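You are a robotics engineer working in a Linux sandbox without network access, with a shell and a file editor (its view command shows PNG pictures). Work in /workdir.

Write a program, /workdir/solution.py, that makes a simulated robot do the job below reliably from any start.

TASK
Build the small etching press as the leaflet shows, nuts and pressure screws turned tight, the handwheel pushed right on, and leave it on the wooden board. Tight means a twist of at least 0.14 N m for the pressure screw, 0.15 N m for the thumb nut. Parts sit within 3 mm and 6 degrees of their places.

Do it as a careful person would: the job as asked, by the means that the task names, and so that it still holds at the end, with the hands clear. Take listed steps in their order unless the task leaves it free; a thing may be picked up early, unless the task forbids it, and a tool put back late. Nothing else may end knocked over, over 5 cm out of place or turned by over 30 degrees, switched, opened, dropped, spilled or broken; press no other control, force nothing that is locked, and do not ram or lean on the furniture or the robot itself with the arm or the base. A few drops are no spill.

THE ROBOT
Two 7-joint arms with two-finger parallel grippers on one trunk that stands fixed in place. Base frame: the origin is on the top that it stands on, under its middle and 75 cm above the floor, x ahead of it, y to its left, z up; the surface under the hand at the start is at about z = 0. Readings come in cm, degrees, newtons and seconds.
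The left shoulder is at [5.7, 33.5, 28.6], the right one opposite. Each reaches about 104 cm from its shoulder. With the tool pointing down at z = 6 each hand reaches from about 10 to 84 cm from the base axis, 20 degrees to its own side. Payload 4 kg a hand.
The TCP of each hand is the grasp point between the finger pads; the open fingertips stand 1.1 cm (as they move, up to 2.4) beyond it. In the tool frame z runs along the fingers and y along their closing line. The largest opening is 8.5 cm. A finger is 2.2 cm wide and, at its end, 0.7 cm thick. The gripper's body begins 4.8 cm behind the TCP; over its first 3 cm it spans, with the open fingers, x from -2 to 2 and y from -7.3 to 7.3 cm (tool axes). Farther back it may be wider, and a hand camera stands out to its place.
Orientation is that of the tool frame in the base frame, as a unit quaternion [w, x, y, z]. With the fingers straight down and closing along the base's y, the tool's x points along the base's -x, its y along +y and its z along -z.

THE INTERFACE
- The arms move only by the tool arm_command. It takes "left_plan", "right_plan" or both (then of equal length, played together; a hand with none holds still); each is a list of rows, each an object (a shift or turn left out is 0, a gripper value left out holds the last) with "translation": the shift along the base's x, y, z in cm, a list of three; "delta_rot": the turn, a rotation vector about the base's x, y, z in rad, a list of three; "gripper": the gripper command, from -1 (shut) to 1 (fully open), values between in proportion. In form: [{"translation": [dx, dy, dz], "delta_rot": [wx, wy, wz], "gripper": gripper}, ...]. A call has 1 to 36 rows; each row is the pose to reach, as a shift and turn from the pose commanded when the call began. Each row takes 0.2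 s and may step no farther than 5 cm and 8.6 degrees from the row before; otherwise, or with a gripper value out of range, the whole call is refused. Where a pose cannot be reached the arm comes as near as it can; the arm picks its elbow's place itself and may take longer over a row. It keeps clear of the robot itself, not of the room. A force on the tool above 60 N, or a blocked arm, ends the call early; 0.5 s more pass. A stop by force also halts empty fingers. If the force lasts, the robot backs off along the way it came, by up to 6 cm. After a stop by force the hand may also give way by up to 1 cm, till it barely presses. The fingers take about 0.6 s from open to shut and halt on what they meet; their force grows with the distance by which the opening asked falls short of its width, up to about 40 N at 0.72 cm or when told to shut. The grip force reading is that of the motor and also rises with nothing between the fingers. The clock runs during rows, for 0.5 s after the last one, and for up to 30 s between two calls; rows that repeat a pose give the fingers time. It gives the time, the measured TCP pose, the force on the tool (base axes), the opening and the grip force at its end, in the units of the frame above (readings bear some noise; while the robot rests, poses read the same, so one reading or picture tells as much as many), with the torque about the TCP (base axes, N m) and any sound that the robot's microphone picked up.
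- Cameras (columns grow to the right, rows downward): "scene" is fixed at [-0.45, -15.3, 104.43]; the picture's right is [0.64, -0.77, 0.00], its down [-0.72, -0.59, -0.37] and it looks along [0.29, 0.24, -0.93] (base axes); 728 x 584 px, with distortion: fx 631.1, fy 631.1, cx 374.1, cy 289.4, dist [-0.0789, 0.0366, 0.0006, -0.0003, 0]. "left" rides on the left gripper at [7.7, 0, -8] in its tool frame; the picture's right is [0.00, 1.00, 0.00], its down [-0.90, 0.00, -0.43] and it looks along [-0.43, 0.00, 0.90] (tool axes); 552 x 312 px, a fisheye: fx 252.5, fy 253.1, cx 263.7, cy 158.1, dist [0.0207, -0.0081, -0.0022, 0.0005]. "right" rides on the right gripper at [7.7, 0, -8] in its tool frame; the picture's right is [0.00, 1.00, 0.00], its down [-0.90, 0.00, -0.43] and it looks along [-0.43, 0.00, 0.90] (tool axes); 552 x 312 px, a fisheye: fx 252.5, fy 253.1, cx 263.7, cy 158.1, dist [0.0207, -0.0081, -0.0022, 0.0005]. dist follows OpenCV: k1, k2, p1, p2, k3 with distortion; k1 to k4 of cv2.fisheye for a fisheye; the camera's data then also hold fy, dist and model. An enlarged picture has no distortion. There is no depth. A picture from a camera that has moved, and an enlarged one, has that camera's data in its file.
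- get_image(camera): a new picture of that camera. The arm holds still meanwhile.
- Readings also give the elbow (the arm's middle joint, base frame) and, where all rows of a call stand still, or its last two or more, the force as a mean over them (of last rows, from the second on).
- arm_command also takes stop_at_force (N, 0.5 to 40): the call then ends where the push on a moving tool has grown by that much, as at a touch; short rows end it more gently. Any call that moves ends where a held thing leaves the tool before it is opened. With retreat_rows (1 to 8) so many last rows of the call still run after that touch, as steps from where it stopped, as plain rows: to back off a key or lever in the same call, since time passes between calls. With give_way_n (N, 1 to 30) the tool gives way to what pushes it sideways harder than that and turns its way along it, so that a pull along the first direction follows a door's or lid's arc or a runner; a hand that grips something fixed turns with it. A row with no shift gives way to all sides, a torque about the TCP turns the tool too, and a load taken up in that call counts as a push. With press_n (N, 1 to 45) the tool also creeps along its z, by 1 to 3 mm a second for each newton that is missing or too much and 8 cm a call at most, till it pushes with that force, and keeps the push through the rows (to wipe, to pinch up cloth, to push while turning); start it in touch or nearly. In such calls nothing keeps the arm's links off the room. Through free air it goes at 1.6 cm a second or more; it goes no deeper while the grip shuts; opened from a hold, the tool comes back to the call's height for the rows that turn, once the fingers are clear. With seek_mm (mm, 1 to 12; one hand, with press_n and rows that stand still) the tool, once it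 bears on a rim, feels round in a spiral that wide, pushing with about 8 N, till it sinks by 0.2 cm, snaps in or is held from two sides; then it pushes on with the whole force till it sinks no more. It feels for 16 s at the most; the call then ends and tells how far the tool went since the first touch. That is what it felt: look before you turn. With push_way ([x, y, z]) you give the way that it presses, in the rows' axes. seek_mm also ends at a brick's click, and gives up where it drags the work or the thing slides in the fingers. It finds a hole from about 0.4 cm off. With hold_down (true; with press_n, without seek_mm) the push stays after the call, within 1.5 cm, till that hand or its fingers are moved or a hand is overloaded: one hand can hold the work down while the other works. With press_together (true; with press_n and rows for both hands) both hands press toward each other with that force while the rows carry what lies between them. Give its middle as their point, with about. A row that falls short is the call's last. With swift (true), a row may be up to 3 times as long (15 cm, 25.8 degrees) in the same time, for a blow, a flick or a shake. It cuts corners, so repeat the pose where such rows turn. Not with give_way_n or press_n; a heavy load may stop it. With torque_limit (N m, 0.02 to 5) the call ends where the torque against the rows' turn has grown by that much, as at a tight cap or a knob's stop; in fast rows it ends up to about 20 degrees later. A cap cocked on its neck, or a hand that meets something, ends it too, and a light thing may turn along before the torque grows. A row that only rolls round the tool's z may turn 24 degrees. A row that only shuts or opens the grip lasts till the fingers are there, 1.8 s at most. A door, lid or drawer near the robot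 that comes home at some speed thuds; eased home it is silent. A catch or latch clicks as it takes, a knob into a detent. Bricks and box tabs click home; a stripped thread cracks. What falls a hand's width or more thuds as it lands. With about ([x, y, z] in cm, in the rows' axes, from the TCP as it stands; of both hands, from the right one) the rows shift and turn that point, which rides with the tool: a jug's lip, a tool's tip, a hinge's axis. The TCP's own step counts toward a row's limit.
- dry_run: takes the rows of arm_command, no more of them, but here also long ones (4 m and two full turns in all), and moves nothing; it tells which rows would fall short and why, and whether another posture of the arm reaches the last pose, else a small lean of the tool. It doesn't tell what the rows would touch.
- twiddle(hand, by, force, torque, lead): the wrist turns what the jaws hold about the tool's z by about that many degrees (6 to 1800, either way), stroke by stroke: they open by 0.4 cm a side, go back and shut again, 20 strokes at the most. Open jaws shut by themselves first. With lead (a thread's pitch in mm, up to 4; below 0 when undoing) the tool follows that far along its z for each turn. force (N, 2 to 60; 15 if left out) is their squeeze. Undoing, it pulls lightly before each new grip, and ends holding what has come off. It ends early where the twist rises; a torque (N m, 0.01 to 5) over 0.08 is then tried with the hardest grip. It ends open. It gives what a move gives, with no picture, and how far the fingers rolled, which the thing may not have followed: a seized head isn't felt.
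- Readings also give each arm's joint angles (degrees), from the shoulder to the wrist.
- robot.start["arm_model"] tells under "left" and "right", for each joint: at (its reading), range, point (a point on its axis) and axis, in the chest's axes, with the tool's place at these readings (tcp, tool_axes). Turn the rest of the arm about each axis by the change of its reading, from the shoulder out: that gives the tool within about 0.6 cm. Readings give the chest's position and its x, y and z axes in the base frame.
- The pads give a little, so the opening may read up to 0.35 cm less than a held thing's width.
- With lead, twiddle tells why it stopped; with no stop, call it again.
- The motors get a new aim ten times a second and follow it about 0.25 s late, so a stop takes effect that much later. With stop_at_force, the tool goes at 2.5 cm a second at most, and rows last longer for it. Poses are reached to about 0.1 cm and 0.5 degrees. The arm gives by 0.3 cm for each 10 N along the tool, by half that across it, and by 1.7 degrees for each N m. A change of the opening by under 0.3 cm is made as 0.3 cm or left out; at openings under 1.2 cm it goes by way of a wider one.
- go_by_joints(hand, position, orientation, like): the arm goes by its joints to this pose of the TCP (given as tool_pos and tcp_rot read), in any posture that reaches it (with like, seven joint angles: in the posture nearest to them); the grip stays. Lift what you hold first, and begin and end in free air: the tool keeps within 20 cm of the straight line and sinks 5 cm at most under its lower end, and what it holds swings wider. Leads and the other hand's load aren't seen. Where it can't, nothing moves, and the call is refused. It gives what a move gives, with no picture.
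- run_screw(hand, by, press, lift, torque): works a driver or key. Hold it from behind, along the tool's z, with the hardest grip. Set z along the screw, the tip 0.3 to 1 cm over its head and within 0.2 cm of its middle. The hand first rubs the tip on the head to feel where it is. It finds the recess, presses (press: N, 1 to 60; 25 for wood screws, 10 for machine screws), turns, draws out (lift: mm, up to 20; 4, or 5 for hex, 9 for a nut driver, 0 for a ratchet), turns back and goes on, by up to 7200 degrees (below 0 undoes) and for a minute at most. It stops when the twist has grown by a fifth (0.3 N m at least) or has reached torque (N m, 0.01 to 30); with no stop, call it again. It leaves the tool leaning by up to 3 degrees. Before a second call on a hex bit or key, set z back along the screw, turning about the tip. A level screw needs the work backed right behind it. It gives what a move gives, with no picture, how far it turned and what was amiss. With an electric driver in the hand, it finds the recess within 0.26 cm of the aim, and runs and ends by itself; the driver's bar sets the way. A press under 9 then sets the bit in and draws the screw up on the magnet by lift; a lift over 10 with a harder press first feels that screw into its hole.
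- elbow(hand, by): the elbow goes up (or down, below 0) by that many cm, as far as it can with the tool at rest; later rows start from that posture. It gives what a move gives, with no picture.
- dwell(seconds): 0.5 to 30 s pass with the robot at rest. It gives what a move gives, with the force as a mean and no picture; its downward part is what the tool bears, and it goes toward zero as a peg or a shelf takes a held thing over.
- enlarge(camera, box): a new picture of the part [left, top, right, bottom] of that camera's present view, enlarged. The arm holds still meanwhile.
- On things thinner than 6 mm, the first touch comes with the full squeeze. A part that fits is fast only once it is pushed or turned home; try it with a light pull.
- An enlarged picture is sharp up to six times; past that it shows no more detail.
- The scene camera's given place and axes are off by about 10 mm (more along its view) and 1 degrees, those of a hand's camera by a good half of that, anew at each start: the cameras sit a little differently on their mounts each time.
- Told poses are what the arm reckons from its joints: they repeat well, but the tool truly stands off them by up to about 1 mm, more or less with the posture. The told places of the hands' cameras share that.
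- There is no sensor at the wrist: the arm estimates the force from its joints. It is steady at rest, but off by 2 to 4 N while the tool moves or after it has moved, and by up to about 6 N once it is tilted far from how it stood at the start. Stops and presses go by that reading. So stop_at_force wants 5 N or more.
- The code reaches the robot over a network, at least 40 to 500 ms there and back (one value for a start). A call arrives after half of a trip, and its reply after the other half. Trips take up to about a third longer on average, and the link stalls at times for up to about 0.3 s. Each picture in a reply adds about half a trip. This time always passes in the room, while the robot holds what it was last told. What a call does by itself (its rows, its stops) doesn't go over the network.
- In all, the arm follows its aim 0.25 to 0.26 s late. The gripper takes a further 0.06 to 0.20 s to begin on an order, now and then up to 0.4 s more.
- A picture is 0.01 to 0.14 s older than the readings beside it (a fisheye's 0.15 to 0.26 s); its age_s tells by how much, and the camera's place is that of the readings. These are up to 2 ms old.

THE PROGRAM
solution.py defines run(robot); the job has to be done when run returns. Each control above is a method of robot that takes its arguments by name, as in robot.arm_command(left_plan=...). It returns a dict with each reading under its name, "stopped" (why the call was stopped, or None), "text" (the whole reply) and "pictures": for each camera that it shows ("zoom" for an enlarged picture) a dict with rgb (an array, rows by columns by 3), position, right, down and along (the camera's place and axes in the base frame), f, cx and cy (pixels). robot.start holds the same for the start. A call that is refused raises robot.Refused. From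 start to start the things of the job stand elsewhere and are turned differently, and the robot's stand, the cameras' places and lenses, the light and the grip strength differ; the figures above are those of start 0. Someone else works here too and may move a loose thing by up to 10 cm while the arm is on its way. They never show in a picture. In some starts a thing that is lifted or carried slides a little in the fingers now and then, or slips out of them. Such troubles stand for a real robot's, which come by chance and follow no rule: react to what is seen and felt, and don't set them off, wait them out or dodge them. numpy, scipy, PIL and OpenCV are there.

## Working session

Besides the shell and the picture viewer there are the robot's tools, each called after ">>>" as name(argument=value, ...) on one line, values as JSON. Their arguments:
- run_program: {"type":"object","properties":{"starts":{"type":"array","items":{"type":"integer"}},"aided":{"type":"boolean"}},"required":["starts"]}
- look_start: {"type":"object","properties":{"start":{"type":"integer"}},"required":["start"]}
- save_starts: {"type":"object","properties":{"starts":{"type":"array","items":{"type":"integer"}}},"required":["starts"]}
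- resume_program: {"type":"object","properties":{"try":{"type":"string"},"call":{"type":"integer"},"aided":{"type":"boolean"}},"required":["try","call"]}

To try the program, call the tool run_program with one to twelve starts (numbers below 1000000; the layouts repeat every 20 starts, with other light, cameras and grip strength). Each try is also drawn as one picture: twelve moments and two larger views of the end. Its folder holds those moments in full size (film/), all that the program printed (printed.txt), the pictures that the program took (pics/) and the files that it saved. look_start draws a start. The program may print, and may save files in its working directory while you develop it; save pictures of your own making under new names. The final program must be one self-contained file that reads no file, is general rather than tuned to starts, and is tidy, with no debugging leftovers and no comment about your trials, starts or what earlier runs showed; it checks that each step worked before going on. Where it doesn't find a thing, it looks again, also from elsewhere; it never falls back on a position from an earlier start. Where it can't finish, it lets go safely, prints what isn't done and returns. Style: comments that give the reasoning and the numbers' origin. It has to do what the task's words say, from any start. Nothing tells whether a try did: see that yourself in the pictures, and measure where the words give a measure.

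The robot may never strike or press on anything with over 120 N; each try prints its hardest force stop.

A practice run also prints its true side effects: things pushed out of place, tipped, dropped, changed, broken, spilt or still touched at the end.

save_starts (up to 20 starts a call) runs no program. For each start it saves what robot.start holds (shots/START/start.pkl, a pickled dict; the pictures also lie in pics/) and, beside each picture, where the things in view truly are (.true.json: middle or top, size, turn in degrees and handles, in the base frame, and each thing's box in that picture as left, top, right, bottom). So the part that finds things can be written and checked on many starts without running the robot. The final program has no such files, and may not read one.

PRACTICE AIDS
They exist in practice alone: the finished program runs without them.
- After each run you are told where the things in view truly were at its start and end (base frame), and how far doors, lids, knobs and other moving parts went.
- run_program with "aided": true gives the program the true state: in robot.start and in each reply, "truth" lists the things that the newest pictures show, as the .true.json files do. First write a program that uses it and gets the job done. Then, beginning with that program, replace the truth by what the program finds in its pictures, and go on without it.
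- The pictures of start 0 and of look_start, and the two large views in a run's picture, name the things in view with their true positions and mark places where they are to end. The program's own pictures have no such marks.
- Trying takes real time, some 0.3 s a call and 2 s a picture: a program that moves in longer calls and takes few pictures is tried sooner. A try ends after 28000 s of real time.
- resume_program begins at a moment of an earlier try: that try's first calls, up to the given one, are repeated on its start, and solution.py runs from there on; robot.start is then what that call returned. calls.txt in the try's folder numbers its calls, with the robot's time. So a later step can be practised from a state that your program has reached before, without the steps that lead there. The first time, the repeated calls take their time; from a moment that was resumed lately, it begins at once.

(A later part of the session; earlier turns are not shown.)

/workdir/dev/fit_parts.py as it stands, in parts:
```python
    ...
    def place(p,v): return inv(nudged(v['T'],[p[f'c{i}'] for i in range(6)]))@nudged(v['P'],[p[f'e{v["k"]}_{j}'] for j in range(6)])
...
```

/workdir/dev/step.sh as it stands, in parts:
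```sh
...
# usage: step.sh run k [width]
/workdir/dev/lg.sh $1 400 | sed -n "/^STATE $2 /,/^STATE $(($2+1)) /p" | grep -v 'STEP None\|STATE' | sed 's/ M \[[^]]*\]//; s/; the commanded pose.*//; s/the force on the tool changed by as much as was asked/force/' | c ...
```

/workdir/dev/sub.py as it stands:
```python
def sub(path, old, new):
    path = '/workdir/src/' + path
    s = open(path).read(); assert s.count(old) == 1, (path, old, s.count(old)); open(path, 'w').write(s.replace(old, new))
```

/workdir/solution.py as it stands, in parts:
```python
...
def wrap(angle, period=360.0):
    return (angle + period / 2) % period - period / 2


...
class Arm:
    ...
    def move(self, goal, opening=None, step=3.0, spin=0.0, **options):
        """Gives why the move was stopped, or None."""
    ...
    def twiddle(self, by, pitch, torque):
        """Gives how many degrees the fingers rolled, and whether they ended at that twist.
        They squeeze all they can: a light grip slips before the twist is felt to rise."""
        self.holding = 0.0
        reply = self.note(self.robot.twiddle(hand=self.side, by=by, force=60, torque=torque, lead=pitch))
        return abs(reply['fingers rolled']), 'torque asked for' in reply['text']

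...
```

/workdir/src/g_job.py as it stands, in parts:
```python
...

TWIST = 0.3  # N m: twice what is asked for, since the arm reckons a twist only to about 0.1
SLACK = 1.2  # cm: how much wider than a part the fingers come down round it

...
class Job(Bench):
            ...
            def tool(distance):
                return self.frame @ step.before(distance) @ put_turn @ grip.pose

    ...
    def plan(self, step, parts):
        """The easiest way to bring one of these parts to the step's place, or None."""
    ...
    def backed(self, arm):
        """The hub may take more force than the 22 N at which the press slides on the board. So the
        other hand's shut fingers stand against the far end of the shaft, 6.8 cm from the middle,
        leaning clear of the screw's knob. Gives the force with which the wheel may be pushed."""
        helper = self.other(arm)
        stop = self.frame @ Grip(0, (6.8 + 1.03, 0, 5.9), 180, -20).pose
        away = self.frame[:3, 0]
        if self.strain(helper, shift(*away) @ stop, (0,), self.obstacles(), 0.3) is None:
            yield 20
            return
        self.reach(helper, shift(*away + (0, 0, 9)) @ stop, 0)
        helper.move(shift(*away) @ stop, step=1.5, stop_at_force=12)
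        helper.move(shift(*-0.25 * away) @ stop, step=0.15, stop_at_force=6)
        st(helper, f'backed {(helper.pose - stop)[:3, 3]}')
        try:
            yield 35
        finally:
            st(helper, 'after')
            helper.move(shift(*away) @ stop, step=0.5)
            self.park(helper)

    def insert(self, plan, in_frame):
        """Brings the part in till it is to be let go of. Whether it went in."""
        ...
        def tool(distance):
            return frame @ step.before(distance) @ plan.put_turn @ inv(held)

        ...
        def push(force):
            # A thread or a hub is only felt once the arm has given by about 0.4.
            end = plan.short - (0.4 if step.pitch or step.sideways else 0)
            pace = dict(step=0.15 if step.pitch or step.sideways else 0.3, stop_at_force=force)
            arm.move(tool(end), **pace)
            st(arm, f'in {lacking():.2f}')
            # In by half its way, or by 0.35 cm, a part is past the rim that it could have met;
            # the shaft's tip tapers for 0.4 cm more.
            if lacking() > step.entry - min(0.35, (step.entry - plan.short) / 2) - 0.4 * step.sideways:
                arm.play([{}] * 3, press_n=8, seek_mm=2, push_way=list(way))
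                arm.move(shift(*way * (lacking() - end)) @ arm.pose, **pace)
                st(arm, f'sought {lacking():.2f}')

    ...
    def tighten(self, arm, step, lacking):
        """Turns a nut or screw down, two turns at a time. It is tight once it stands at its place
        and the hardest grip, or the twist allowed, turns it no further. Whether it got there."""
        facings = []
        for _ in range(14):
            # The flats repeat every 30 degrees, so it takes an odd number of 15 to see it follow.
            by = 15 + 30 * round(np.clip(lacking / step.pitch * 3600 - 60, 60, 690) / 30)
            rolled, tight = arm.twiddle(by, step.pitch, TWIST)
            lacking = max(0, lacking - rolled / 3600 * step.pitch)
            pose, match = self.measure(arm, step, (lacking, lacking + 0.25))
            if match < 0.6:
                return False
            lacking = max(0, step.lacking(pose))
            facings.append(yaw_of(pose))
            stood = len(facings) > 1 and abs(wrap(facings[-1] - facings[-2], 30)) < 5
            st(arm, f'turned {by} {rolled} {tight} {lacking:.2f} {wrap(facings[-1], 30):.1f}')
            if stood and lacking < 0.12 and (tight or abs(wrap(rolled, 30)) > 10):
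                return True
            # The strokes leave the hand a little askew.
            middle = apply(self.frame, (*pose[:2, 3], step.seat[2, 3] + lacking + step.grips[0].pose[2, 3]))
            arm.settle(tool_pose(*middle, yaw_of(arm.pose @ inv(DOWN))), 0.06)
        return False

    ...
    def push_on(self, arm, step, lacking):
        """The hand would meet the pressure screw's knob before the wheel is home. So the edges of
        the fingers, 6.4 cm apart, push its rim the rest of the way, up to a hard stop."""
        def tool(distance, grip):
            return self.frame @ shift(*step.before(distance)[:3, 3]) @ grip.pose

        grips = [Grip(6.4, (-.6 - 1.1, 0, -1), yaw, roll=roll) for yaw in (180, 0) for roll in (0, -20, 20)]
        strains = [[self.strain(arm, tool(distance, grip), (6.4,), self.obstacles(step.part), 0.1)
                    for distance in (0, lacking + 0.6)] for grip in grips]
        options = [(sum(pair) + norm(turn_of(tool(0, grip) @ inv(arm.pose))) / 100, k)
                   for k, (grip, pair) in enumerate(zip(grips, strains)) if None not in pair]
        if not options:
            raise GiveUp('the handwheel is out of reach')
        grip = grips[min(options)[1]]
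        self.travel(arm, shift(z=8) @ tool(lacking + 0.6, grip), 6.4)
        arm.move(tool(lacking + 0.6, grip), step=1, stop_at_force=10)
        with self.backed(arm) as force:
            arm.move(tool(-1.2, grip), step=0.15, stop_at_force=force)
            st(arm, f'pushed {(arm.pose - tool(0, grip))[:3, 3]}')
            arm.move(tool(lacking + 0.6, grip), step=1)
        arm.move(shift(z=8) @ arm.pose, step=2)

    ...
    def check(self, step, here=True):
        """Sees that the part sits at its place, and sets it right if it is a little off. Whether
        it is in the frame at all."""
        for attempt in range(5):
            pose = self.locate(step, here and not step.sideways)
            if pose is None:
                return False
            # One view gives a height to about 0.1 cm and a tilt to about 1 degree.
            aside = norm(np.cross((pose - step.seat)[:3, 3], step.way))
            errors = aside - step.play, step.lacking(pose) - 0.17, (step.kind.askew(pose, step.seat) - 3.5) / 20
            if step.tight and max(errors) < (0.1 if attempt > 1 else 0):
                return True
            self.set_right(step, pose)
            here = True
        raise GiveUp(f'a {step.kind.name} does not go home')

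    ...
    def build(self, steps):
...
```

```bash
cd /workdir; for d in runs/020_start54 runs/020_start69 runs/020_start55; do echo == $d; grep -E ' turned |STATE 1[1-7]|twiddle' $d/log.txt | cut -c1-230 | tail -42; done | head -130
```

```text
== runs/020_start54
   <516 twiddle> fingers rolled: 75.0 | strokes: 2
[517|1415s] turned 75 75.0 False 0.05 -8.6 right [26.26 -1.25 12.32] [-0.59  0.   44.3 ] F [0.2 0.3 1.2] M [-0.08, -0.12, 0.21] w 3.120 0.100
   <519 twiddle> fingers rolled: 105.0 | strokes: 2
[520|1442s] turned 105 105.0 False 0.02 -8.6 right [26.25 -1.22 12.33] [-0.24 -0.6  60.67] F [-1.3 -0.3  1.5] M [-0.12, -0.45, 0.09] w 3.090 0.100
   <534 twiddle> fingers rolled: 75.0 | strokes: 2
[535|1471s] turned 75 75.0 False 0.00 -7.9 right [26.28 -1.22 12.25] [   0.16    0.32 -157.85] F [ 0.4  0.  -0.3] M [-0.04, -0.16, 0.02] w 3.150 0.100
   <539 twiddle> fingers rolled: 75.0 | strokes: 2
[540|1483s] turned 75 75.0 False 0.00 -8.8 right [26.26 -1.22 12.27] [ -0.28   0.14 127.18] F [ 1.  -0.9  0.2] M [0.03, -0.13, 0.18] w 3.120 0.100
STATE 14 after call 546
   <569 twiddle> fingers rolled: 705.0 | strokes: 5
[570|1574s] turned 705 705.0 False 0.42 -13.7 right [26.25 -6.6  12.76] [ -0.28  -0.55 120.1 ] F [0.4 1.4 1.9] M [-0.27, -0.37, -0.01] w 3.150 0.100
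   <572 twiddle> fingers rolled: 705.0 | strokes: 6
[573|1639s] turned 705 705.0 False 0.24 2.3 right [26.28 -6.65 12.59] [ -0.    -0.15 135.23] F [0.  0.7 1.5] M [-0.3, -0.09, 0.22] w 3.150 0.100
   <575 twiddle> fingers rolled: 705.0 | strokes: 6
[576|1704s] turned 705 705.0 False 0.02 -12.6 right [26.2  -6.61 12.41] [  0.16   0.31 150.34] F [ 0.9  0.2 -0.1] M [-0.09, -0.02, 0.32] w 3.150 0.100
   <578 twiddle> fingers rolled: 75.0 | strokes: 2
[579|1713s] turned 75 75.0 False 0.00 -6.0 right [26.25 -6.68 12.35] [-0.37  0.   75.46] F [-1.1 -0.2  1.5] M [-0.05, -0.42, 0.08] w 3.150 0.000
   <582 twiddle> fingers rolled: 75.0 | strokes: 2
[583|1731s] turned 75 75.0 False 0.00 -8.2 right [26.2  -6.69 12.34] [ 0.24 -0.24 61.85] F [ 1.5 -0.4  0.5] M [0.01, -0.01, 0.22] w 3.090 0.000
STATE 15 after call 589
   <618 twiddle> fingers rolled: 705.0 | strokes: 6
[619|1841s] turned 705 705.0 False 0.50 14.8 right [37.39 -3.97 14.97] [  0.14   1.66 119.58] F [1.7 1.9 1.6] M [-0.48, 0.05, 0.08] w 4.410 0.100
   <622 twiddle> fingers rolled: 705.0 | strokes: 6
[623|1908s] turned 705 705.0 False 0.26 -0.6 right [37.35 -3.93 14.79] [ -0.     0.15 133.84] F [ 0.4 -1.4  1. ] M [0.07, -0.09, 0.15] w 4.410 0.000
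   <625 twiddle> fingers rolled: 705.0 | strokes: 6
[626|1974s] turned 705 705.0 False 0.00 14.2 right [37.32 -3.96 14.53] [ -0.31  -0.93 148.42] F [ 0.4 -0.4  1.2] M [-0.08, -0.16, 0.14] w 4.410 0.100
   <629 twiddle> fingers rolled: 31.0 | strokes: 2 | stopped: the twist at the wrist rose to the torque asked for
[630|1991s] turned 75 31.0 True 0.02 0.2 right [37.32 -3.93 14.42] [  0.14   0.   132.87] F [0.4 0.3 1.5] M [0.01, 0.06, 0.25] w 4.410 0.000
   <633 twiddle> fingers rolled: 0.0 | strokes: 2 | stopped: the twist at the wrist rose to the torque asked for
[634|2006s] turned 75 0.0 True 0.00 0.4 right [37.32 -3.91 14.48] [  0.14   0.   131.23] F [ 0.9 -0.8 -0.2] M [0.1, 0.03, 0.09] w 4.410 0.200
STATE 16 after call 640
   <664 twiddle> fingers rolled: 705.0 | strokes: 6
[665|2110s] turned 705 705.0 False 0.51 -14.7 right [26.25 -3.76 14.98] [ -0.     2.96 150.43] F [1.5 0.8 1.1] M [-0.24, -0.04, 0.14] w 4.410 0.000
   <668 twiddle> fingers rolled: 705.0 | strokes: 6
[669|2176s] turned 705 705.0 False 0.27 0.5 right [26.3  -3.86 14.67] [ -0.67   0.   165.18] F [1.  0.9 0.9] M [-0.32, 0.1, 0.09] w 4.410 0.100
   <671 twiddle> fingers rolled: 705.0 | strokes: 6
[672|2243s] turned 705 705.0 False 0.04 -13.2 right [26.31 -3.83 14.56] [   1.26   -0.72 -179.54] F [ 0.6 -1.4  1.2] M [0.03, -0.18, 0.22] w 4.410 0.100
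   <674 twiddle> fingers rolled: 47.0 | strokes: 2 | stopped: the twist at the wrist rose to the torque asked for
[675|2259s] turned 75 47.0 True 0.02 1.8 right [26.27 -3.85 14.56] [ -0.18  -0.18 177.36] F [ 1.7 -0.2 -0.3] M [-0.1, 0.07, 0.25] w 4.350 0.200
   <677 twiddle> fingers rolled: 2.0 | strokes: 2 | stopped: the twist at the wrist rose to the torque asked for
[678|2274s] turned 75 2.0 True 0.02 0.3 right [26.26 -3.86 14.46] [ -0.    -0.17 163.67] F [-0.1 -1.3  0.9] M [-0.15, -0.12, 0.19] w 4.410 0.000
STATE 17 after call 684
== runs/020_start69
   <491 twiddle> fingers rolled: 705.0 | strokes: 5
[492|1376s] turned 705 705.0 False 0.44 13.9 right [21.36 18.84 12.67] [-0.13 -0.51 89.68] F [-0.5  0.8  0.6] M [0.0, 0.11, 0.0] w 3.160 0.000
   <494 twiddle> fingers rolled: 705.0 | strokes: 5
[495|1439s] turned 705 705.0 False 0.23 -1.1 right [21.37 18.83 12.64] [  0.66  -0.66 104.7 ] F [-2.5  0.3 -0.4] M [-0.07, -0.22, 0.14] w 3.160 0.000
   <497 twiddle> fingers rolled: 705.0 | strokes: 5
[498|1502s] turned 705 705.0 False 0.06 14.5 right [21.37 18.84 12.31] [  0.14   0.28 119.59] F [-1.2 -0.1  1.4] M [0.16, -0.08, 0.13] w 3.160 0.100
   <500 twiddle> fingers rolled: 195.0 | strokes: 2
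[501|1524s] turned 195 195.0 False 0.04 -7.8 right [21.37 18.79 12.35] [  0.13  -0.13 105.85] F [-1.8  0.6 -0.3] M [-0.11, -0.18, 0.03] w 3.160 0.000
   <503 twiddle> fingers rolled: 105.0 | strokes: 3
[504|1550s] turned 105 105.0 False 0.03 -8.2 right [21.37 18.83 12.38] [ -0.28   0.14 121.43] F [-1.6  0.5  0.2] M [-0.1, -0.11, 0.02] w 3.120 0.000
STATE 14 after call 510
   <531 twiddle> fingers rolled: 705.0 | strokes: 6
[532|1651s] turned 705 705.0 False 0.45 -13.4 right [21.36 13.48 12.72] [ -0.36   0.72 179.65] F [-2.1  0.2 -0.2] M [0.01, -0.04, -0.08] w 3.160 0.000
   <534 twiddle> fingers rolled: 705.0 | strokes: 6
[535|1715s] turned 705 705.0 False 0.27 0.7 right [21.36 13.43 12.64] [  -0.5     0.   -166.22] F [-1.4  0.  -0.1] M [0.18, -0.12, 0.16] w 3.160 0.000
   <537 twiddle> fingers rolled: 705.0 | strokes: 6
[538|1779s] turned 705 705.0 False 0.06 -14.0 right [21.27 13.45 12.33] [  -0.47   -1.25 -151.14] F [-2.3  1.4 -1.1] M [-0.07, -0.09, 0.23] w 3.160 0.000
   <540 twiddle> fingers rolled: 165.0 | strokes: 3
[541|1799s] turned 165 165.0 False 0.08 -9.0 right [21.41 13.43 12.42] [ -0.    -0.17 165.18] F [-2.2  1.1 -0.2] M [-0.24, -0.33, 0.04] w 3.160 0.000
STATE 15 after call 547
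   <577 twiddle> fingers rolled: 705.0 | strokes: 5
[578|1908s] turned 705 705.0 False 0.50 14.6 right [32.36 16.03 15.03] [-0.63 -1.65 88.86] F [-1.7  0.   0.9] M [0.05, -0.07, -0.04] w 4.400 0.000
   <580 twiddle> fingers rolled: 705.0 | strokes: 5
[581|1972s] turned 705 705.0 False 0.29 -0.9 right [32.38 16.09 14.85] [  0.26  -1.06 103.9 ] F [-1.6  0.4 -0.6] M [0.13, -0.11, -0.03] w 4.400 0.000
   <585 twiddle> fingers rolled: 705.0 | strokes: 5
[586|2039s] turned 705 705.0 False 0.07 14.3 right [32.42 16.16 14.6 ] [  0.83   0.69 118.31] F [-1.6  0.2  0.2] M [0.0, -0.01, 0.02] w 4.400 0.100
   <588 twiddle> fingers rolled: 31.0 | strokes: 2 | stopped: the twist at the wrist rose to the torque asked for
[589|2056s] turned 165 31.0 True 0.03 0.4 right [32.36 16.14 14.56] [ -0.14   0.29 132.61] F [-1.1  0.5 -0.3] M [0.05, -0.04, -0.03] w 4.320 0.100
   <591 twiddle> fingers rolled: 0.0 | strokes: 2 | stopped: the twist at the wrist rose to the torque asked for
[592|2070s] turned 75 0.0 True 0.02 0.2 right [32.33 16.15 14.46] [ -0.14   0.29 131.33] F [-0.9  1.3 -0.1] M [-0.09, 0.15, 0.1] w 4.400 0.200
STATE 16 after call 598
   <619 twiddle> fingers rolled: 705.0 | strokes: 5
[620|2171s] turned 705 705.0 False 0.48 14.4 right [21.29 16.21 14.94] [ -0.31   1.4  149.73] F [-2.   1.1 -0.4] M [0.08, -0.21, -0.12] w 4.400 0.100
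   <622 twiddle> fingers rolled: 705.0 | strokes: 5
[623|2235s] turned 705 705.0 False 0.25 0.6 right [21.34 16.18 14.73] [ -0.67   0.5  165.05] F [-0.8  0.5 -0.1] M [0.01, 0.06, 0.09] w 4.400 0.100
   <625 twiddle> fingers rolled: 675.0 | strokes: 6
[626|2300s] turned 675 675.0 False 0.03 -13.6 right [21.27 16.17 14.53] [   1.24   -0.93 -150.34] F [-1.2  1.3  0. ] M [-0.05, -0.04, -0.03] w 4.400 0.200
   <628 twiddle> fingers rolled: 75.0 | strokes: 2
[629|2309s] turned 75 75.0 False 0.02 -0.3 right [21.31 16.17 14.5 ] [ -0.     0.   134.46] F [-1.8  0.6 -0.1] M [0.13, -0.22, 0.15] w 4.400 0.100
   <631 twiddle> fingers rolled: 2.0 | strokes: 2 | stopped: the twist at the wrist rose to the torque asked for
[632|2323s] turned 75 2.0 True 0.00 -0.2 right [21.39 16.1  14.46] [ -0.     0.14 132.61] F [-1.2  1.4  1. ] M [-0.09, 0.1, 0.16] w 4.400 0.100
STATE 17 after call 638
== runs/020_start55
   <469 twiddle> fingers rolled: 105.0 | strokes: 2
[470|1324s] turned 105 105.0 False 0.03 -5.2 right [26.34  8.87 12.49] [-0.25 -0.25 75.46] F [-0.2  0.3  0.2] M [-0.02, -0.21, -0.09] w 3.120 0.000
   <472 twiddle> fingers rolled: 75.0 | strokes: 2
[473|1342s] turned 75 75.0 False 0.04 -6.5 right [26.26  8.71 12.42] [ 0.12  0.   61.49] F [ 0.   1.5 -0.1] M [-0.2, -0.2, -0.08] w 3.040 0.100
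   <488 twiddle> fingers rolled: 705.0 | strokes: 6
[489|1428s] turned 705 705.0 False 0.11 -10.6 right [26.31  8.88 12.69] [ -0.27  -0.54 113.51] F [-0.2  1.4 -0.6] M [-0.31, -0.28, 0.11] w 3.150 0.000
   <491 twiddle> fingers rolled: 345.0 | strokes: 3
[492|1468s] turned 345 345.0 False 0.11 -12.5 right [26.38  8.86 12.46] [  0.29   0.57 129.43] F [ 0.1  1.9 -0.8] M [-0.24, -0.06, -0.05] w 3.150 0.100
STATE 14 after call 498
   <519 twiddle> fingers rolled: 705.0 | strokes: 5
[520|1557s] turned 705 705.0 False 0.46 -13.0 right [26.33  3.55 12.79] [  0.69   0.41 119.33] F [-0.9  0.6 -1.3] M [-0.11, -0.3, -0.09] w 3.150 0.200
   <522 twiddle> fingers rolled: 705.0 | strokes: 5
[523|1620s] turned 705 705.0 False 0.29 2.3 right [26.33  3.51 12.68] [ -0.15   0.88 134.71] F [-0.1  0.5 -0.3] M [-0.07, -0.24, -0.08] w 3.150 0.100
   <525 twiddle> fingers rolled: 705.0 | strokes: 6
[526|1684s] turned 705 705.0 False 0.08 -14.5 right [26.32  3.49 12.44] [  0.62   0.62 148.67] F [ 0.2  1.1 -1. ] M [-0.18, -0.19, 0.0] w 3.150 0.000
   <529 twiddle> fingers rolled: 255.0 | strokes: 3
[530|1709s] turned 255 255.0 False 0.05 -9.0 right [26.36  3.42 12.3 ] [ 0.37 -0.25 74.89] F [-0.1  1.5  0.1] M [-0.31, -0.21, -0.03] w 3.150 0.100
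   <532 twiddle> fingers rolled: 165.0 | strokes: 3
[533|1738s] turned 165 165.0 False 0.06 -9.7 right [26.33  3.44 12.36] [-0.    0.64 90.16] F [-0.8  1.1 -0.5] M [-0.18, -0.33, -0.13] w 3.150 0.100
STATE 15 after call 539
   <567 twiddle> fingers rolled: 705.0 | strokes: 5
[568|1836s] turned 705 705.0 False 0.52 -14.7 right [37.38  6.03 15.07] [ 0.64 -0.38 89.59] F [-0.5  0.3 -0.6] M [-0.01, -0.24, -0.13] w 4.410 0.000
   <570 twiddle> fingers rolled: 705.0 | strokes: 5
[571|1900s] turned 705 705.0 False 0.29 -0.8 right [37.38  6.16 14.79] [  0.53   0.92 103.9 ] F [ 0.1  1.  -0.3] M [-0.15, -0.21, -0.07] w 4.410 0.000
   <573 twiddle> fingers rolled: 705.0 | strokes: 5
[574|1964s] turned 705 705.0 False 0.05 14.3 right [37.39  6.13 14.68] [  0.14   1.24 119.07] F [ 0.3  0.1 -1. ] M [-0.03, -0.12, 0.01] w 4.410 0.000
   <576 twiddle> fingers rolled: 46.0 | strokes: 2 | stopped: the twist at the wrist rose to the torque asked for
[577|1982s] turned 105 46.0 True 0.01 0.6 right [37.37  6.14 14.49] [  0.13  -0.26 103.9 ] F [-1.2  1.3 -0.6] M [-0.15, -0.32, -0.08] w 4.410 0.100
   <579 twiddle> fingers rolled: 1.0 | strokes: 2 | stopped: the twist at the wrist rose to the torque asked for
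[580|1996s] turned 75 1.0 True 0.03 0.4 right [37.37  6.12 14.49] [  0.13  -0.26 102.18] F [ 0.3  0.7 -0.4] M [-0.04, -0.14, -0.04] w 4.410 0.100
STATE 16 after call 586
   <606 twiddle> fingers rolled: 705.0 | strokes: 5
[607|2084s] turned 705 705.0 False 0.51 14.6 right [26.31  6.17 14.99] [ -0.41  -0.41 119.17] F [ 0.3  1.1 -0.7] M [-0.09, -0.11, -0.02] w 4.410 0.100
   <609 twiddle> fingers rolled: 705.0 | strokes: 5
[610|2149s] turned 705 705.0 False 0.26 -0.4 right [26.36  6.15 14.85] [  0.87  -0.58 133.84] F [0.  1.  0.1] M [-0.04, -0.25, 0.02] w 4.410 0.100
   <613 twiddle> fingers rolled: 705.0 | strokes: 6
[614|2214s] turned 705 705.0 False 0.00 13.9 right [26.32  6.23 14.53] [  0.46   1.08 148.42] F [-0.7  0.3 -1.6] M [0.04, -0.4, -0.11] w 4.410 0.000
   <616 twiddle> fingers rolled: 31.0 | strokes: 2 | stopped: the twist at the wrist rose to the torque asked for
[617|2230s] turned 75 31.0 True 0.00 -0.2 right [26.32  6.2  14.53] [ -0.29   0.29 132.35] F [0.  0.2 0.7] M [0.04, -0.09, 0.02] w 4.310 0.100
   <619 twiddle> fingers rolled: 1.0 | strokes: 2 | stopped: the twist at the wrist rose to the torque asked for
[620|2244s] turned 75 1.0 True 0.00 -1.0 right [26.32  6.18 14.53] [ -0.14  -0.14 131.48] F [-0.1  1.6 -0.6] M [-0.09, -0.19, -0.06] w 4.410 0.100
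STATE 17 after call 626
```

```bash
cd /workdir; for d in runs/020_start*; do echo == $d $(grep -m1 ' shut ' $d/log.txt | awk '{print $NF}'); grep -E ' turned |STATE 1[1-7]' $d/log.txt | awk '/STATE/{if(s!="")print s; s=""; next} {s=s" | "$3"/"$4" "substr($5,1,1)" "$6" "$7}' | sed -E 's/^.*(\|[^|]*\|[^|]*\|[^|]*)$/\1/'; done
```

```text
== runs/020_start50 41.800
| 705/705.0 F 0.05 12.6 | 165/41.0 T 0.03 -12.3 | 75/1.0 T 0.02 -14.2
| 705/705.0 F 0.24 1.2 | 705/705.0 F 0.04 -14.4 | 105/55.0 T 0.03 14.0
| 135/135.0 F 0.03 -2.4 | 75/44.0 T 0.03 8.0 | 75/2.0 T 0.04 6.8
| 75/17.0 T 0.02 10.2 | 135/2.0 T 0.00 9.9 | 75/29.0 T 0.00 10.1
| 75/75.0 F 0.00 14.7 | 75/31.0 T 0.00 0.6 | 75/1.0 T 0.00 -0.1
| 705/705.0 F 0.03 13.1 | 75/31.0 T 0.01 1.8 | 75/2.0 T 0.00 0.4
== runs/020_start51 43.500
| 135/42.0 T 0.04 -11.0 | 75/1.0 T 0.03 13.7 | 75/1.0 T 0.04 12.5
| 705/705.0 F 0.25 1.4 | 705/705.0 F 0.06 -14.4 | 195/41.0 T 0.05 14.4
| 705/705.0 F 0.25 -0.4 | 705/705.0 F 0.03 14.1 | 75/61.0 T 0.03 -11.7
| 75/2.0 T 0.00 -13.3 | 75/75.0 F 0.00 11.2 | 75/48.0 T 0.01 10.5
| 705/705.0 F 0.00 -14.6 | 75/31.0 T 0.04 1.1 | 75/2.0 T 0.06 0.2
| 705/705.0 F 0.03 13.8 | 75/31.0 T 0.02 2.6 | 75/2.0 T 0.00 1.6
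== runs/020_start52 40.800
| 705/705.0 F 0.04 12.5 | 75/52.0 T 0.02 -9.5 | 75/22.0 T 0.02 -11.3
| 705/705.0 F 0.23 0.9 | 705/705.0 F 0.04 -14.1 | 105/48.0 T 0.01 -12.7
| 75/11.0 T 0.01 13.7 | 345/31.0 T 0.00 12.5 | 75/0.0 T 0.00 12.5
| 705/705.0 F 0.27 1.9 | 705/705.0 F 0.08 -13.7 | 225/69.0 T 0.02 -12.7
| 705/705.0 F 0.04 13.9 | 75/32.0 T 0.01 0.7 | 75/1.0 T 0.00 0.4
| 705/705.0 F 0.01 13.6 | 75/31.0 T 0.01 0.8 | 75/1.0 T 0.00 0.5
== runs/020_start53 31.100
| 705/705.0 F 0.08 13.1 | 255/41.0 T 0.08 -10.6 | 225/147.0 T 0.06 -13.7
| 705/705.0 F 0.27 0.4 | 705/705.0 F 0.07 -14.6 | 195/174.0 T 0.03 -10.7
| 75/22.0 T 0.00 -14.4 | 75/29.0 T 0.00 -14.3 | 75/75.0 F 0.00 14.2
| 705/705.0 F 0.26 0.0 | 705/705.0 F 0.06 -14.5 | 165/165.0 F 0.04 -12.3
| 705/705.0 F 0.04 14.0 | 75/31.0 T 0.03 1.3 | 75/2.0 T 0.02 1.7
| 645/645.0 F 0.04 14.4 | 75/75.0 F 0.00 -1.1 | 75/21.0 T 0.01 1.7
== runs/020_start54 24.600
| 705/705.0 F 0.11 5.4 | 345/345.0 F 0.03 -0.1 | 75/75.0 F 0.00 0.4
| 705/705.0 F 0.02 -12.6 | 75/75.0 F 0.00 -5.8 | 75/75.0 F 0.01 -8.7
| 105/105.0 F 0.02 -8.6 | 75/75.0 F 0.00 -7.9 | 75/75.0 F 0.00 -8.8
| 705/705.0 F 0.02 -12.6 | 75/75.0 F 0.00 -6.0 | 75/75.0 F 0.00 -8.2
| 705/705.0 F 0.00 14.2 | 75/31.0 T 0.02 0.2 | 75/0.0 T 0.00 0.4
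| 705/705.0 F 0.04 -13.2 | 75/47.0 T 0.02 1.8 | 75/2.0 T 0.02 0.3
== runs/020_start55 27.900
| 705/705.0 F 0.05 13.6 | 135/135.0 F 0.06 -9.1 | 165/165.0 F 0.03 -9.2
| 705/705.0 F 0.26 1.9 | 705/705.0 F 0.06 -13.9 | 195/195.0 F 0.04 -9.3
| 75/75.0 F 0.04 -6.5 | 705/705.0 F 0.11 -10.6 | 345/345.0 F 0.11 -12.5
| 705/705.0 F 0.08 -14.5 | 255/255.0 F 0.05 -9.0 | 165/165.0 F 0.06 -9.7
| 705/705.0 F 0.05 14.3 | 105/46.0 T 0.01 0.6 | 75/1.0 T 0.03 0.4
| 705/705.0 F 0.00 13.9 | 75/31.0 T 0.00 -0.2 | 75/1.0 T 0.00 -1.0
== runs/020_start56 43.800
| 705/705.0 F 0.24 -2.0 | 705/705.0 F 0.06 13.0 | 165/41.0 T 0.03 -12.5
| 705/705.0 F 0.26 0.2 | 705/705.0 F 0.08 14.4 | 225/42.0 T 0.07 -14.2
| 705/705.0 F 0.23 -1.6 | 705/705.0 F 0.03 12.5 | 75/75.0 F 0.02 -13.0
| 705/705.0 F 0.24 1.2 | 705/705.0 F 0.06 -14.3 | 165/106.0 T 0.04 10.8
| 705/705.0 F 0.06 13.7 | 135/31.0 T 0.03 1.8 | 75/1.0 T 0.04 0.5
| 705/705.0 F 0.02 14.3 | 75/31.0 T 0.00 1.5 | 75/1.0 T 0.00 0.3
== runs/020_start57 41.900
| 705/705.0 F 0.03 12.3 | 75/52.0 T 0.04 -9.8 | 75/48.0 T 0.02 -12.9
| 705/705.0 F 0.26 1.9 | 705/705.0 F 0.06 -12.5 | 165/165.0 F 0.03 13.7
| 705/705.0 F 0.03 12.8 | 75/75.0 F 0.04 -9.0 | 105/1.0 T 0.03 -9.5
| 705/705.0 F 0.23 1.4 | 705/705.0 F 0.04 -13.3 | 105/48.0 T 0.04 -10.8
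| 705/705.0 F 0.05 14.9 | 105/32.0 T 0.01 1.0 | 75/1.0 T 0.05 0.7
| 705/705.0 F 0.03 13.7 | 75/31.0 T 0.02 0.8 | 75/1.0 T 0.02 -0.7
== runs/020_start58 38.900
| 705/705.0 F 0.23 -1.1 | 705/705.0 F 0.04 12.5 | 105/41.0 T 0.01 -14.2
| 705/705.0 F 0.23 0.0 | 705/705.0 F 0.00 14.7 | 75/48.0 T 0.01 -10.4
| 705/705.0 F 0.02 13.5 | 75/55.0 T 0.01 -9.5 | 75/75.0 F 0.01 -13.3
| 705/705.0 F 0.25 2.0 | 705/705.0 F 0.04 -13.9 | 105/48.0 T 0.05 -12.3
| 645/645.0 F 0.05 14.3 | 105/105.0 F 0.01 -0.1 | 75/1.0 T 0.00 1.6
| 315/315.0 F 0.04 13.8 | 75/32.0 T 0.02 3.2 | 75/2.0 T 0.01 1.5
== runs/020_start59 37.600
| 705/705.0 F 0.25 -1.9 | 705/705.0 F 0.04 13.4 | 105/105.0 F 0.03 -11.8
| 705/705.0 F 0.24 1.1 | 705/705.0 F 0.05 -14.1 | 165/69.0 T 0.02 -12.6
| 705/705.0 F 0.02 13.5 | 75/66.0 T 0.02 -10.5 | 75/75.0 F 0.01 -11.4
| 705/705.0 F 0.25 1.1 | 705/705.0 F 0.05 -12.6 | 135/135.0 F 0.05 -13.8
| 705/705.0 F 0.02 14.3 | 75/31.0 T 0.01 0.8 | 75/1.0 T 0.02 1.0
| 675/675.0 F 0.04 14.8 | 75/75.0 F 0.00 0.8 | 75/1.0 T 0.00 1.4
== runs/020_start61 35.800
| 705/705.0 F 0.31 -1.4 | 705/705.0 F 0.13 14.5 | 435/90.0 T 0.08 -12.4
| 705/705.0 F 0.10 12.3 | 315/308.0 F 0.10 14.9 | 285/285.0 F 0.06 13.6
| 705/705.0 F 0.26 0.1 | 705/705.0 F 0.06 14.7 | 165/165.0 F 0.06 -13.3
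| 705/705.0 F 0.00 -13.7 | 75/75.0 F 0.00 -8.1 | 75/75.0 F 0.00 -10.0
| 75/75.0 F 0.00 14.3 | 75/2.0 T 0.00 1.8 | 75/2.0 T 0.00 0.8
| 75/75.0 F 0.00 -12.8 | 75/40.0 T 0.00 2.1 | 75/2.0 T 0.00 0.7
== runs/020_start69 27.400
| 705/705.0 F 0.08 13.8 | 225/225.0 F 0.03 -8.7 | 75/75.0 F 0.01 -9.6
| 705/705.0 F 0.28 1.2 | 705/705.0 F 0.10 -13.1 | 315/315.0 F 0.06 -10.0
| 705/705.0 F 0.06 14.5 | 195/195.0 F 0.04 -7.8 | 105/105.0 F 0.03 -8.2
| 705/705.0 F 0.27 0.7 | 705/705.0 F 0.06 -14.0 | 165/165.0 F 0.08 -9.0
| 705/705.0 F 0.07 14.3 | 165/31.0 T 0.03 0.4 | 75/0.0 T 0.02 0.2
| 675/675.0 F 0.03 -13.6 | 75/75.0 F 0.02 -0.3 | 75/2.0 T 0.00 -0.2
```

```bash
cd /workdir; ls runs/020_start54 | grep -v '^v[0-9]'; cat runs/020_start54/printed.txt | tail -30; tail -5 runs/020_start54/calls.txt
```

```text
calls.txt
film
film.png
log.txt
pics
printed.txt
solution.py
state0.pkl
state1.pkl
state10.pkl
state11.pkl
state12.pkl
state13.pkl
state14.pkl
state15.pkl
state16.pkl
state17.pkl
state18.pkl
state2.pkl
state3.pkl
state4.pkl
state5.pkl
state6.pkl
state7.pkl
state8.pkl
state9.pkl
thumb nut: a part slipped; looking again
done
755 2430.2 s enlarge
756 2432.5 s arm_command
757 2437.3 s arm_command
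758 2440.3 s go_by_joints
759 2441.2 s arm_command
```

```bash
cd /workdir; awk '/STATE 11/{f=1} /STATE 13/{f=0} f' runs/020_start54/log.txt | cut -c1-200
```

```text
STATE 11 after call 377
[377|636s] STEP None right [26.31 -3.89 15.49] [  -2.87    0.   -179.63] F [ 0.2 -0.2  0.4] M [-0.03, -0.2, 0.03] w 8.250 0.100
[377|636s] plan thumb nut 0.902 right [ 39.852 -19.522   3.681] [  -0.     -0.01 -105.25] 0.600
[382|646s] take [ 39.976 -19.391   0.939] [-0.1  -0.01  0.05] -> v041_take
[386|652s] shut right [ 39.99 -19.4    3.83] [   0.     -0.26 -104.95] F [-0.4 -0.8  2.7] M [0.22, -0.43, 0.11] w 2.040 24.600
[391|658s] held [37.303 -1.213 12.013] [   0.04   -0.1  -120.11] 0.913 slid [0.088 0.024 0.086] [ 0.08 -0.06 -0.  ] -> v042_held
[392|658s] frame [31.787 -3.917  0.892] [ 0.01 -0.02  0.03] 0.808
[397|663s] off [ 0.009 -0.053 -0.052] [ 0.026  0.024 -0.136]
   <398 arm_command> stopped in row 8 (right hand): the force on the tool changed by as much as was asked; the commanded pose now lies on the row's line, as far along as the tool got
[398|666s] in 0.63 right [37.25 -1.27 13.03] [   0.13    0.   -104.54] F [0.8 0.9 0.8] M [-0.11, -0.08, 0.22] w 2.040 24.800
   <399 twiddle> fingers rolled: 705.0 | strokes: 5
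[400|717s] measure [37.228 -1.3    9.978] [ 0.03 -0.04 14.22] 0.991 [5.446 2.615 9.084] [ 0.02 -0.02 14.19] -> v043_measure
[400|717s] turned 705 705.0 False 0.44 14.2 right [37.25 -1.23 12.78] [-0.25 -0.13 90.16] F [-1.6 -0.1  1.6] M [0.06, -0.69, 0.06] w 3.150 0.100
   <402 twiddle> fingers rolled: 705.0 | strokes: 5
[403|780s] measure [37.236 -1.295  9.761] [-0.11  0.06 -0.25] 0.933 [5.454 2.621 8.866] [-0.12  0.08 -0.27] -> v044_measure
[403|780s] turned 705 705.0 False 0.23 -0.3 right [37.25 -1.19 12.43] [ -0.     0.26 104.95] F [ 0.8 -0.1  0.1] M [-0.04, -0.04, 0.08] w 3.150 0.000
   <405 twiddle> fingers rolled: 705.0 | strokes: 6
[406|848s] measure [37.263 -1.319  9.642] [-0.    0.15  5.41] 0.995 [5.481 2.597 8.748] [-0.01  0.18  5.39] -> v045_measure
[406|848s] turned 705 705.0 False 0.11 5.4 right [37.27 -1.27 12.41] [ -1.11   0.42 120.25] F [ 2.2 -0.6  2.1] M [-0.02, 0.04, 0.03] w 3.150 0.000
   <409 twiddle> fingers rolled: 345.0 | strokes: 4
[410|886s] measure [37.286 -1.294  9.563] [ 0.17 -0.15 29.93] 0.978 [5.504 2.621 8.668] [ 0.17 -0.13 29.9 ] -> v046_measure
[410|886s] turned 345 345.0 False 0.03 -0.1 right [37.26 -1.24 12.34] [  0.88  -0.59 135.95] F [-0.9  0.2  0.7] M [-0.1, -0.24, 0.15] w 3.120 0.000
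   <412 twiddle> fingers rolled: 75.0 | strokes: 2
[413|896s] measure [37.209 -1.291  9.534] [-0.04  0.    0.46] 0.985 [5.427 2.625 8.639] [-0.05  0.03  0.44] -> v047_measure
[413|896s] turned 75 75.0 False 0.00 0.4 right [37.23 -1.3  12.32] [-0.12  0.   60.93] F [-1.4 -0.5  1.6] M [-0.02, -0.62, 0.06] w 3.090 0.000
[418|903s] frame [31.759 -3.97   0.892] [ 0.   -0.03 -0.13] 0.923
[419|903s] measure [37.225 -1.296  9.578] [ 0.04 -0.03  1.3 ] 0.945 [5.464 2.687 8.683] [ 0.04 -0.01  1.43] -> v048_measure
STATE 12 after call 419
[419|903s] STEP None right [37.25 -1.3  17.32] [-0.36  0.   60.93] F [ 1.5 -0.3  0.3] M [-0.07, 0.1, 0.17] w 8.520 0.000
[419|903s] plan thumb nut 0.974 right [ 39.965 -30.603   3.68 ] [  0.01   0.01 -74.88] 0.600
[423|914s] take [ 39.99  -30.572   0.934] [-0.1  -0.03  0.04] -> v049_take
[427|920s] shut right [ 40.01 -30.58   3.73] [ -0.12  -0.37 -74.79] F [-0.3 -0.6  1. ] M [0.11, -0.14, 0.13] w 2.040 25.000
[432|927s] held [37.261 -6.641 12.018] [ -0.14  -0.02 -90.42] 0.929 slid [0.059 0.025 0.011] [0.17 0.01 0.05] -> v050_held
[433|927s] frame [31.764 -3.915  0.908] [-0.   -0.01 -0.06] 0.837
[438|933s] off [ 0.093 -0.026  0.051] [-0.078 -0.077  0.124]
   <439 arm_command> stopped in row 9 (right hand): the force on the tool changed by as much as was asked; the commanded pose now lies on the row's line, as far along as the tool got
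[439|935s] in 0.60 right [37.26 -6.66 12.94] [  0.12  -0.25 -74.89] F [0.5 1.4 1.9] M [0.02, -0.14, 0.1] w 2.040 24.400
   <440 twiddle> fingers rolled: 705.0 | strokes: 5
[441|987s] measure [37.249 -6.709  9.96 ] [-0.03 -0.24 15.96] 1.000 [ 5.49  -2.788  9.05 ] [-0.03 -0.23 16.02] -> v051_measure
[441|987s] turned 705 705.0 False 0.41 -14.0 right [37.24 -6.66 12.75] [ -0.42  -0.14 120.  ] F [0.9 0.1 2.1] M [-0.01, -0.22, 0.26] w 3.150 0.000
   <443 twiddle> fingers rolled: 705.0 | strokes: 6
[444|1050s] measure [37.276 -6.7    9.761] [ 0.07 -0.2  31.3 ] 0.981 [ 5.518 -2.778  8.85 ] [ 0.07 -0.2  31.36] -> v052_measure
[444|1050s] turned 705 705.0 False 0.21 1.3 right [37.22 -6.63 12.5 ] [ -0.73  -0.44 134.97] F [ 2.5 -0.7  1.6] M [-0.1, 0.15, 0.14] w 3.150 0.100
   <446 twiddle> fingers rolled: 705.0 | strokes: 6
[447|1114s] measure [37.294 -6.696  9.572] [ -0.03   0.12 -12.65] 0.980 [ 5.535 -2.775  8.661] [ -0.03   0.13 -12.59] -> v053_measure
[447|1114s] turned 705 705.0 False 0.02 -12.6 right [37.26 -6.62 12.35] [  0.62   0.31 149.62] F [0.2 0.1 0.6] M [0.03, -0.33, 0.1] w 3.150 0.000
   <449 twiddle> fingers rolled: 75.0 | strokes: 2
[450|1122s] measure [37.201 -6.696  9.538] [-0.07 -0.02 24.17] 0.976 [ 5.442 -2.775  8.627] [-0.07 -0.01 24.23] -> v054_measure
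[450|1122s] turned 75 75.0 False 0.00 -5.8 right [37.23 -6.71 12.33] [-0.12  0.   74.47] F [0.3 0.7 1.6] M [-0.09, -0.25, 0.35] w 3.120 0.000
   <452 twiddle> fingers rolled: 75.0 | strokes: 2
[453|1140s] measure [37.21  -6.68   9.563] [-0.11 -0.16 21.27] 1.000 [ 5.451 -2.759  8.653] [-0.1  -0.15 21.33] -> v055_measure
[453|1140s] turned 75 75.0 False 0.01 -8.7 right [37.23 -6.68 12.42] [-0.12 -0.24 60.67] F [2.2 0.8 1.9] M [-0.09, 0.23, 0.11] w 3.090 0.100
[458|1146s] frame [31.745 -3.98   0.898] [-0.01 -0.01 -0.16] 0.892
[459|1146s] measure [37.21  -6.689  9.569] [-0.04 -0.07 -7.99] 0.977 [ 5.479 -2.695  8.664] [-0.03 -0.06 -7.83] -> v056_measure
```

```bash
cd /workdir; sed -n 408,416p runs/020_start54/calls.txt; cat > dev/x_11.py <<'E'
import numpy as np
def run(robot):
    def m(r): return np.round(r['right_moment'], 2), r['right_opening'], r['right_grasp_force'], np.round(r['right_tcp_rot'], 3)
    def sweep(tag, grip):
        robot.arm_command(right_plan=[{'gripper': grip}] * 4)
        out = []
        for d in [-0.5] * 8 + [-1] * 6:
            r = robot.arm_command(right_plan=[{'delta_rot': [0, 0, np.radians(d)]}] * 3)
            out.append(r['right_moment'][2])
        print(tag, out, m(r))
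    for t in (0.12, 0.16, 0.19, 0.22, 0.25, 0.28):
        r = robot.twiddle(hand='right', by=30, force=60, torque=t, lead=1.0)
        print(t, r['fingers rolled'], [l for l in r['text'].splitlines() if 'stopped' in l], m(r))
    w = 2 * 3.1 / 8.5 - 1
    for k in range(3):
        sweep('open', w)
        sweep('shut', -1)
        r = robot.arm_command(right_plan=[{'gripper': w}] * 4); print('released', m(r))
        robot.arm_command(right_plan=[{'delta_rot': [0, 0, np.radians(7 * (i + 1))]} for i in range(4)])
        robot.arm_command(right_plan=[{'delta_rot': [0, 0, np.radians(-3)]}] * 3)
E
cp dev/x_11.py solution.py
```

```text
408 850.0 s arm_command
409 886.0 s twiddle
410 886.0 s enlarge
411 887.4 s arm_command
412 896.3 s twiddle
413 896.4 s enlarge
414 898.1 s arm_command
415 899.4 s arm_command
416 901.0 s arm_command
```

>>> resume_program(try="020_start54", call=413, aided=true)

```text
start 54: the program ran to its end; ended at 1079 s after 105 calls; force stops 0; side effects: none; picture: runs/021_start54/film.png
truly, at the start (base frame, cm): small press frame middle [31.8, -3.9, 5.8], turned -90.0 degrees; wooden board top [32.8, -3.9, 0.0], turned -90.0 degrees; bearing block middle [22.8, 10.6, 1.7], turned -90.0 degrees; bearing block middle [22.8, -18.4, 1.7], turned 90.0 degrees; guide roller middle [26.8, 25.1, 2.4], turned -90.0 degrees; bearing block middle [29.8, 10.6, 1.7], turned -90.0 degrees; bearing block middle [29.8, -18.4, 1.7], turned 90.0 degrees; guide roller middle [26.8, 30.1, 2.4], turned -90.0 degrees; lower roller middle [26.8, 18.1, 3.0], turned -90.0 degrees; upper roller middle [27.6, -25.9, 3.4], turned -90.0 degrees; press bed middle [41.3, 19.6, 3.2], turned -90.0 degrees; handwheel middle [23.8, -35.9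, 4.9], turned -90.0 degrees; press bridge middle [45.0, -22.3, 2.0], turned -90.0 degrees; press bridge middle [45.0, -33.5, 2.0], turned -90.0 degrees; pressure screw middle [31.8, -32.9, 3.3], turned -90.0 degrees; thumb nut middle [40.0, -19.4, 1.6], turned -90.0 degrees
truly, at the end (base frame, cm): small press frame middle [31.8, -3.9, 5.8], turned -90.0 degrees; wooden board top [32.8, -3.9, 0.0], turned -90.0 degrees; bearing block middle [37.3, -3.9, 3.1], turned -90.0 degrees; bearing block middle [37.3, -3.9, 7.7], turned 90.0 degrees; guide roller middle [31.8, 2.3, 4.1], turned -90.0 degrees; bearing block middle [26.3, -3.9, 3.1], turned -90.0 degrees; bearing block middle [26.3, -3.9, 7.7], turned 90.0 degrees; guide roller middle [31.8, -10.1, 4.1], turned -90.0 degrees; lower roller middle [31.8, -3.9, 3.5], turned -90.0 degrees; upper roller middle [30.6, -3.9, 7.3], turned -90.0 degrees; press bed middle [31.7, -3.9, 6.0], turned -90.0 degrees; handwheel middle [23.8, -35.9, 4.9], turned -90.0 degrees; press bridge middle [37.4, -3.9, 9.1], turned -90.0 degrees; press bridge middle [26.3, -3.8, 9.1], turned -90.0 degrees; pressure screw middle [31.8, -32.9, 3.3], turned -90.0 degrees; thumb nut middle [37.3, -1.2, 10.1], turned -90.0 degrees
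0.12 2.0 ['stopped: the twist at the wrist rose to the torque asked for'] (array([ 0.07, -0.17,  0.07]), 3.15, 0.2, array([ 0.   , -0.486,  0.874, -0.001]))
0.16 11.0 ['stopped: the twist at the wrist rose to the torque asked for'] (array([ 0.1 , -0.1 ,  0.09]), 3.12, 0.0, array([ 0.001, -0.381,  0.925,  0.   ]))
0.19 1.0 ['stopped: the twist at the wrist rose to the torque asked for'] (array([-0.01,  0.  ,  0.08]), 3.15, 0.2, array([ 0.   , -0.346,  0.938, -0.003]))
0.22 30.0 [] (array([ 0.04, -0.32,  0.2 ]), 3.15, 0.0, array([ 0.003, -0.093,  0.996, -0.001]))
0.25 30.0 [] (array([-0.27, -0.15,  0.21]), 3.12, 0.0, array([ 0.002, -0.357,  0.934,  0.   ]))
0.28 30.0 [] (array([-0.08,  0.1 ,  0.  ]), 3.15, 0.1, array([ 0.002, -0.103,  0.995, -0.002]))
open [-0.06, 0.05, 0.14, 0.2, 0.22, 0.24, 0.25, 0.22, 0.18, 0.21, 0.29, 0.26, 0.12, 0.08] (array([-0.14, -0.17,  0.08]), 3.15, 0.2, array([ 0.002, -0.017,  1.   , -0.003]))
shut [0.28, 0.32, 0.23, 0.35, 0.33, 0.29, 0.34, 0.29, 0.26, 0.25, 0.22, 0.31, 0.24, 0.27] (array([-0.22,  0.06,  0.27]), 2.07, 24.7, array([0.002, 0.071, 0.997, 0.   ]))
released (array([-0.02,  0.03,  0.16]), 3.15, 0.1, array([0.002, 0.071, 0.997, 0.   ]))
open [0.1, 0.07, 0.04, 0.03, 0.0, 0.05, 0.1, 0.12, -0.08, -0.02, -0.07, -0.11, -0.04, 0.01] (array([ 0.25, -0.18,  0.01]), 3.15, 0.0, array([ 0.001, -0.059,  0.998,  0.001]))
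shut [0.19, 0.21, -0.03, 0.08, -0.06, 0.07, 0.12, 0.06, 0.17, 0.08, 0.23, 0.18, 0.1, 0.16] (array([-0.2 , -0.22,  0.16]), 2.07, 25.0, array([0.001, 0.026, 1.   , 0.002]))
released (array([-0.2 , -0.21,  0.05]), 3.09, 0.2, array([0.001, 0.031, 1.   , 0.001]))
open [0.29, 0.25, 0.26, 0.22, 0.18, 0.18, 0.18, 0.1, 0.16, 0.03, 0.09, 0.11, 0.16, 0.14] (array([ 0.16, -0.12,  0.14]), 3.09, 0.1, array([ 0.   , -0.102,  0.995, -0.002]))
shut [0.23, 0.22, 0.32, 0.29, 0.23, 0.26, 0.28, 0.29, 0.25, 0.25, 0.06, 0.15, 0.19, 0.14] (array([-0.11, -0.15,  0.14]), 2.07, 24.2, array([ 0.001, -0.017,  1.   ,  0.002]))
released (array([-0.05, -0.14, -0.03]), 3.09, 0.1, array([ 0.001, -0.017,  1.   ,  0.002]))
```

```bash
cd /workdir; cat > /tmp/ed.py <<'E'
import sys; sys.path.insert(0, '/workdir/dev')
from sub import sub
sub('g_job.py', """TWIST = 0.3  # N m: twice what is asked for, since the arm reckons a twist only to about 0.1
""", """TWIST = 0.3  # N m: twice what is asked for, since the arm only reckons a twist from its joints
LEAST_TWIST = 0.16  # N m, just over what is asked for: a weak grip slips on a nut at about 0.2
""")
sub('g_job.py', '''        """Turns a nut or screw down, two turns at a time. It is tight once it stands at its place
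        and the hardest grip, or the twist allowed, turns it no further. Whether it got there."""''',
'''        """Turns a nut or screw down, two turns at a time, till it stands at its place and the full
        twist turns it no further. Where the fingers slip sooner, it has to bear the least twist.
        Whether it got there."""''')
sub('g_job.py', """            if stood and lacking < 0.12 and (tight or abs(wrap(rolled, 30)) > 10):
                return True
""", """            if stood and lacking < 0.12 and (
                    tight or abs(wrap(rolled, 30)) > 10 and arm.twiddle(45, step.pitch, LEAST_TWIST)[1]):
                return True
""")
sub('g_job.py', """            # A thread or a hub is only felt once the arm has given by about 0.4.
            end = plan.short - (0.4 if step.pitch or step.sideways else 0)
""", """            # The arm gives by about 0.4 till a thread is felt, and by 0.7 till the hub slides.
            end = plan.short - (0.4 if step.pitch else 0.7 if step.sideways else 0)
""")
sub('g_job.py', "            yield 35\n", "            yield 38\n")
sub('g_job.py', """            arm.move(tool(-1.2, grip), step=0.15, stop_at_force=force)
""", """            # The arm gives by 1 cm for about 19 N this way, so it has to aim 2 cm past the place.
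            arm.move(tool(-2.0, grip), step=0.15, stop_at_force=force)
""")
sub('g_job.py', """            if step.tight and max(errors) < (0.1 if attempt > 1 else 0):
""", """            # The more often a part has been set right, the likelier the rest is the view's error.
            if step.tight and max(errors) < 0.05 * attempt:
""")
E
python3 /tmp/ed.py
cat > dev/build.sh <<'E'
#!/bin/bash
# usage: dev/build.sh [extra dev file ...]; with no argument the final program
cd /workdir
if [ $# -eq 0 ]; then cat src/[a-z]_*.py | grep -vE '^\s*(if .*: )?(log|st)\(' > solution.py; else cat src/[a-y]_*.py "$@" > solution.py; fi
python3 -m py_compile solution.py && wc -l solution.py
E
dev/build.sh; grep -nE '\b(log|st|note|save_state)\(' solution.py; awk 'length>120{print FILENAME": "FNR": "length}' solution.py; python3 -m pyflakes solution.py 2>&1 | head; python3 -m pycodestyle --max-line-length=120 solution.py 2>&1 | head; head -20 solution.py
```

```text
1681 solution.py
272:    red, green, blue = np.moveaxis(np.log(image + 8), -1, 0)
482:        self.note(robot.start)
493:    def note(self, reply):
561:        return self.note(self.robot.arm_command(**{f'{self.side}_plan': rows}, **options))
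592:        reply = self.note(self.robot.twiddle(hand=self.side, by=by, force=60, torque=torque, lead=pitch))
599:            self.note(self.robot.go_by_joints(hand=self.side, position=list(pose[:3, 3]),
797:                arm.note(self.robot.elbow(hand=arm.side, by=20))
solution.py: 1178: 121
solution.py: 1204: 121
solution.py: 1237: 126
solution.py: 1348: 124
solution.py: 1518: 121
solution.py: 1555: 124
python3.13: No module named pyflakes
python3.13: No module named pycodestyle
import contextlib
import functools
import itertools
import math

import cv2
import numpy as np
from scipy.optimize import least_squares
from scipy.spatial import ConvexHull
from scipy.spatial.transform import Rotation


# ----------------------------------------------------------------------------------------------
# Poses: 4 x 4 matrices, lengths in cm, angles in degrees
# ----------------------------------------------------------------------------------------------

def shift(x=0.0, y=0.0, z=0.0):
    pose = np.eye(4)
    pose[:3, 3] = x, y, z
    return pose
```

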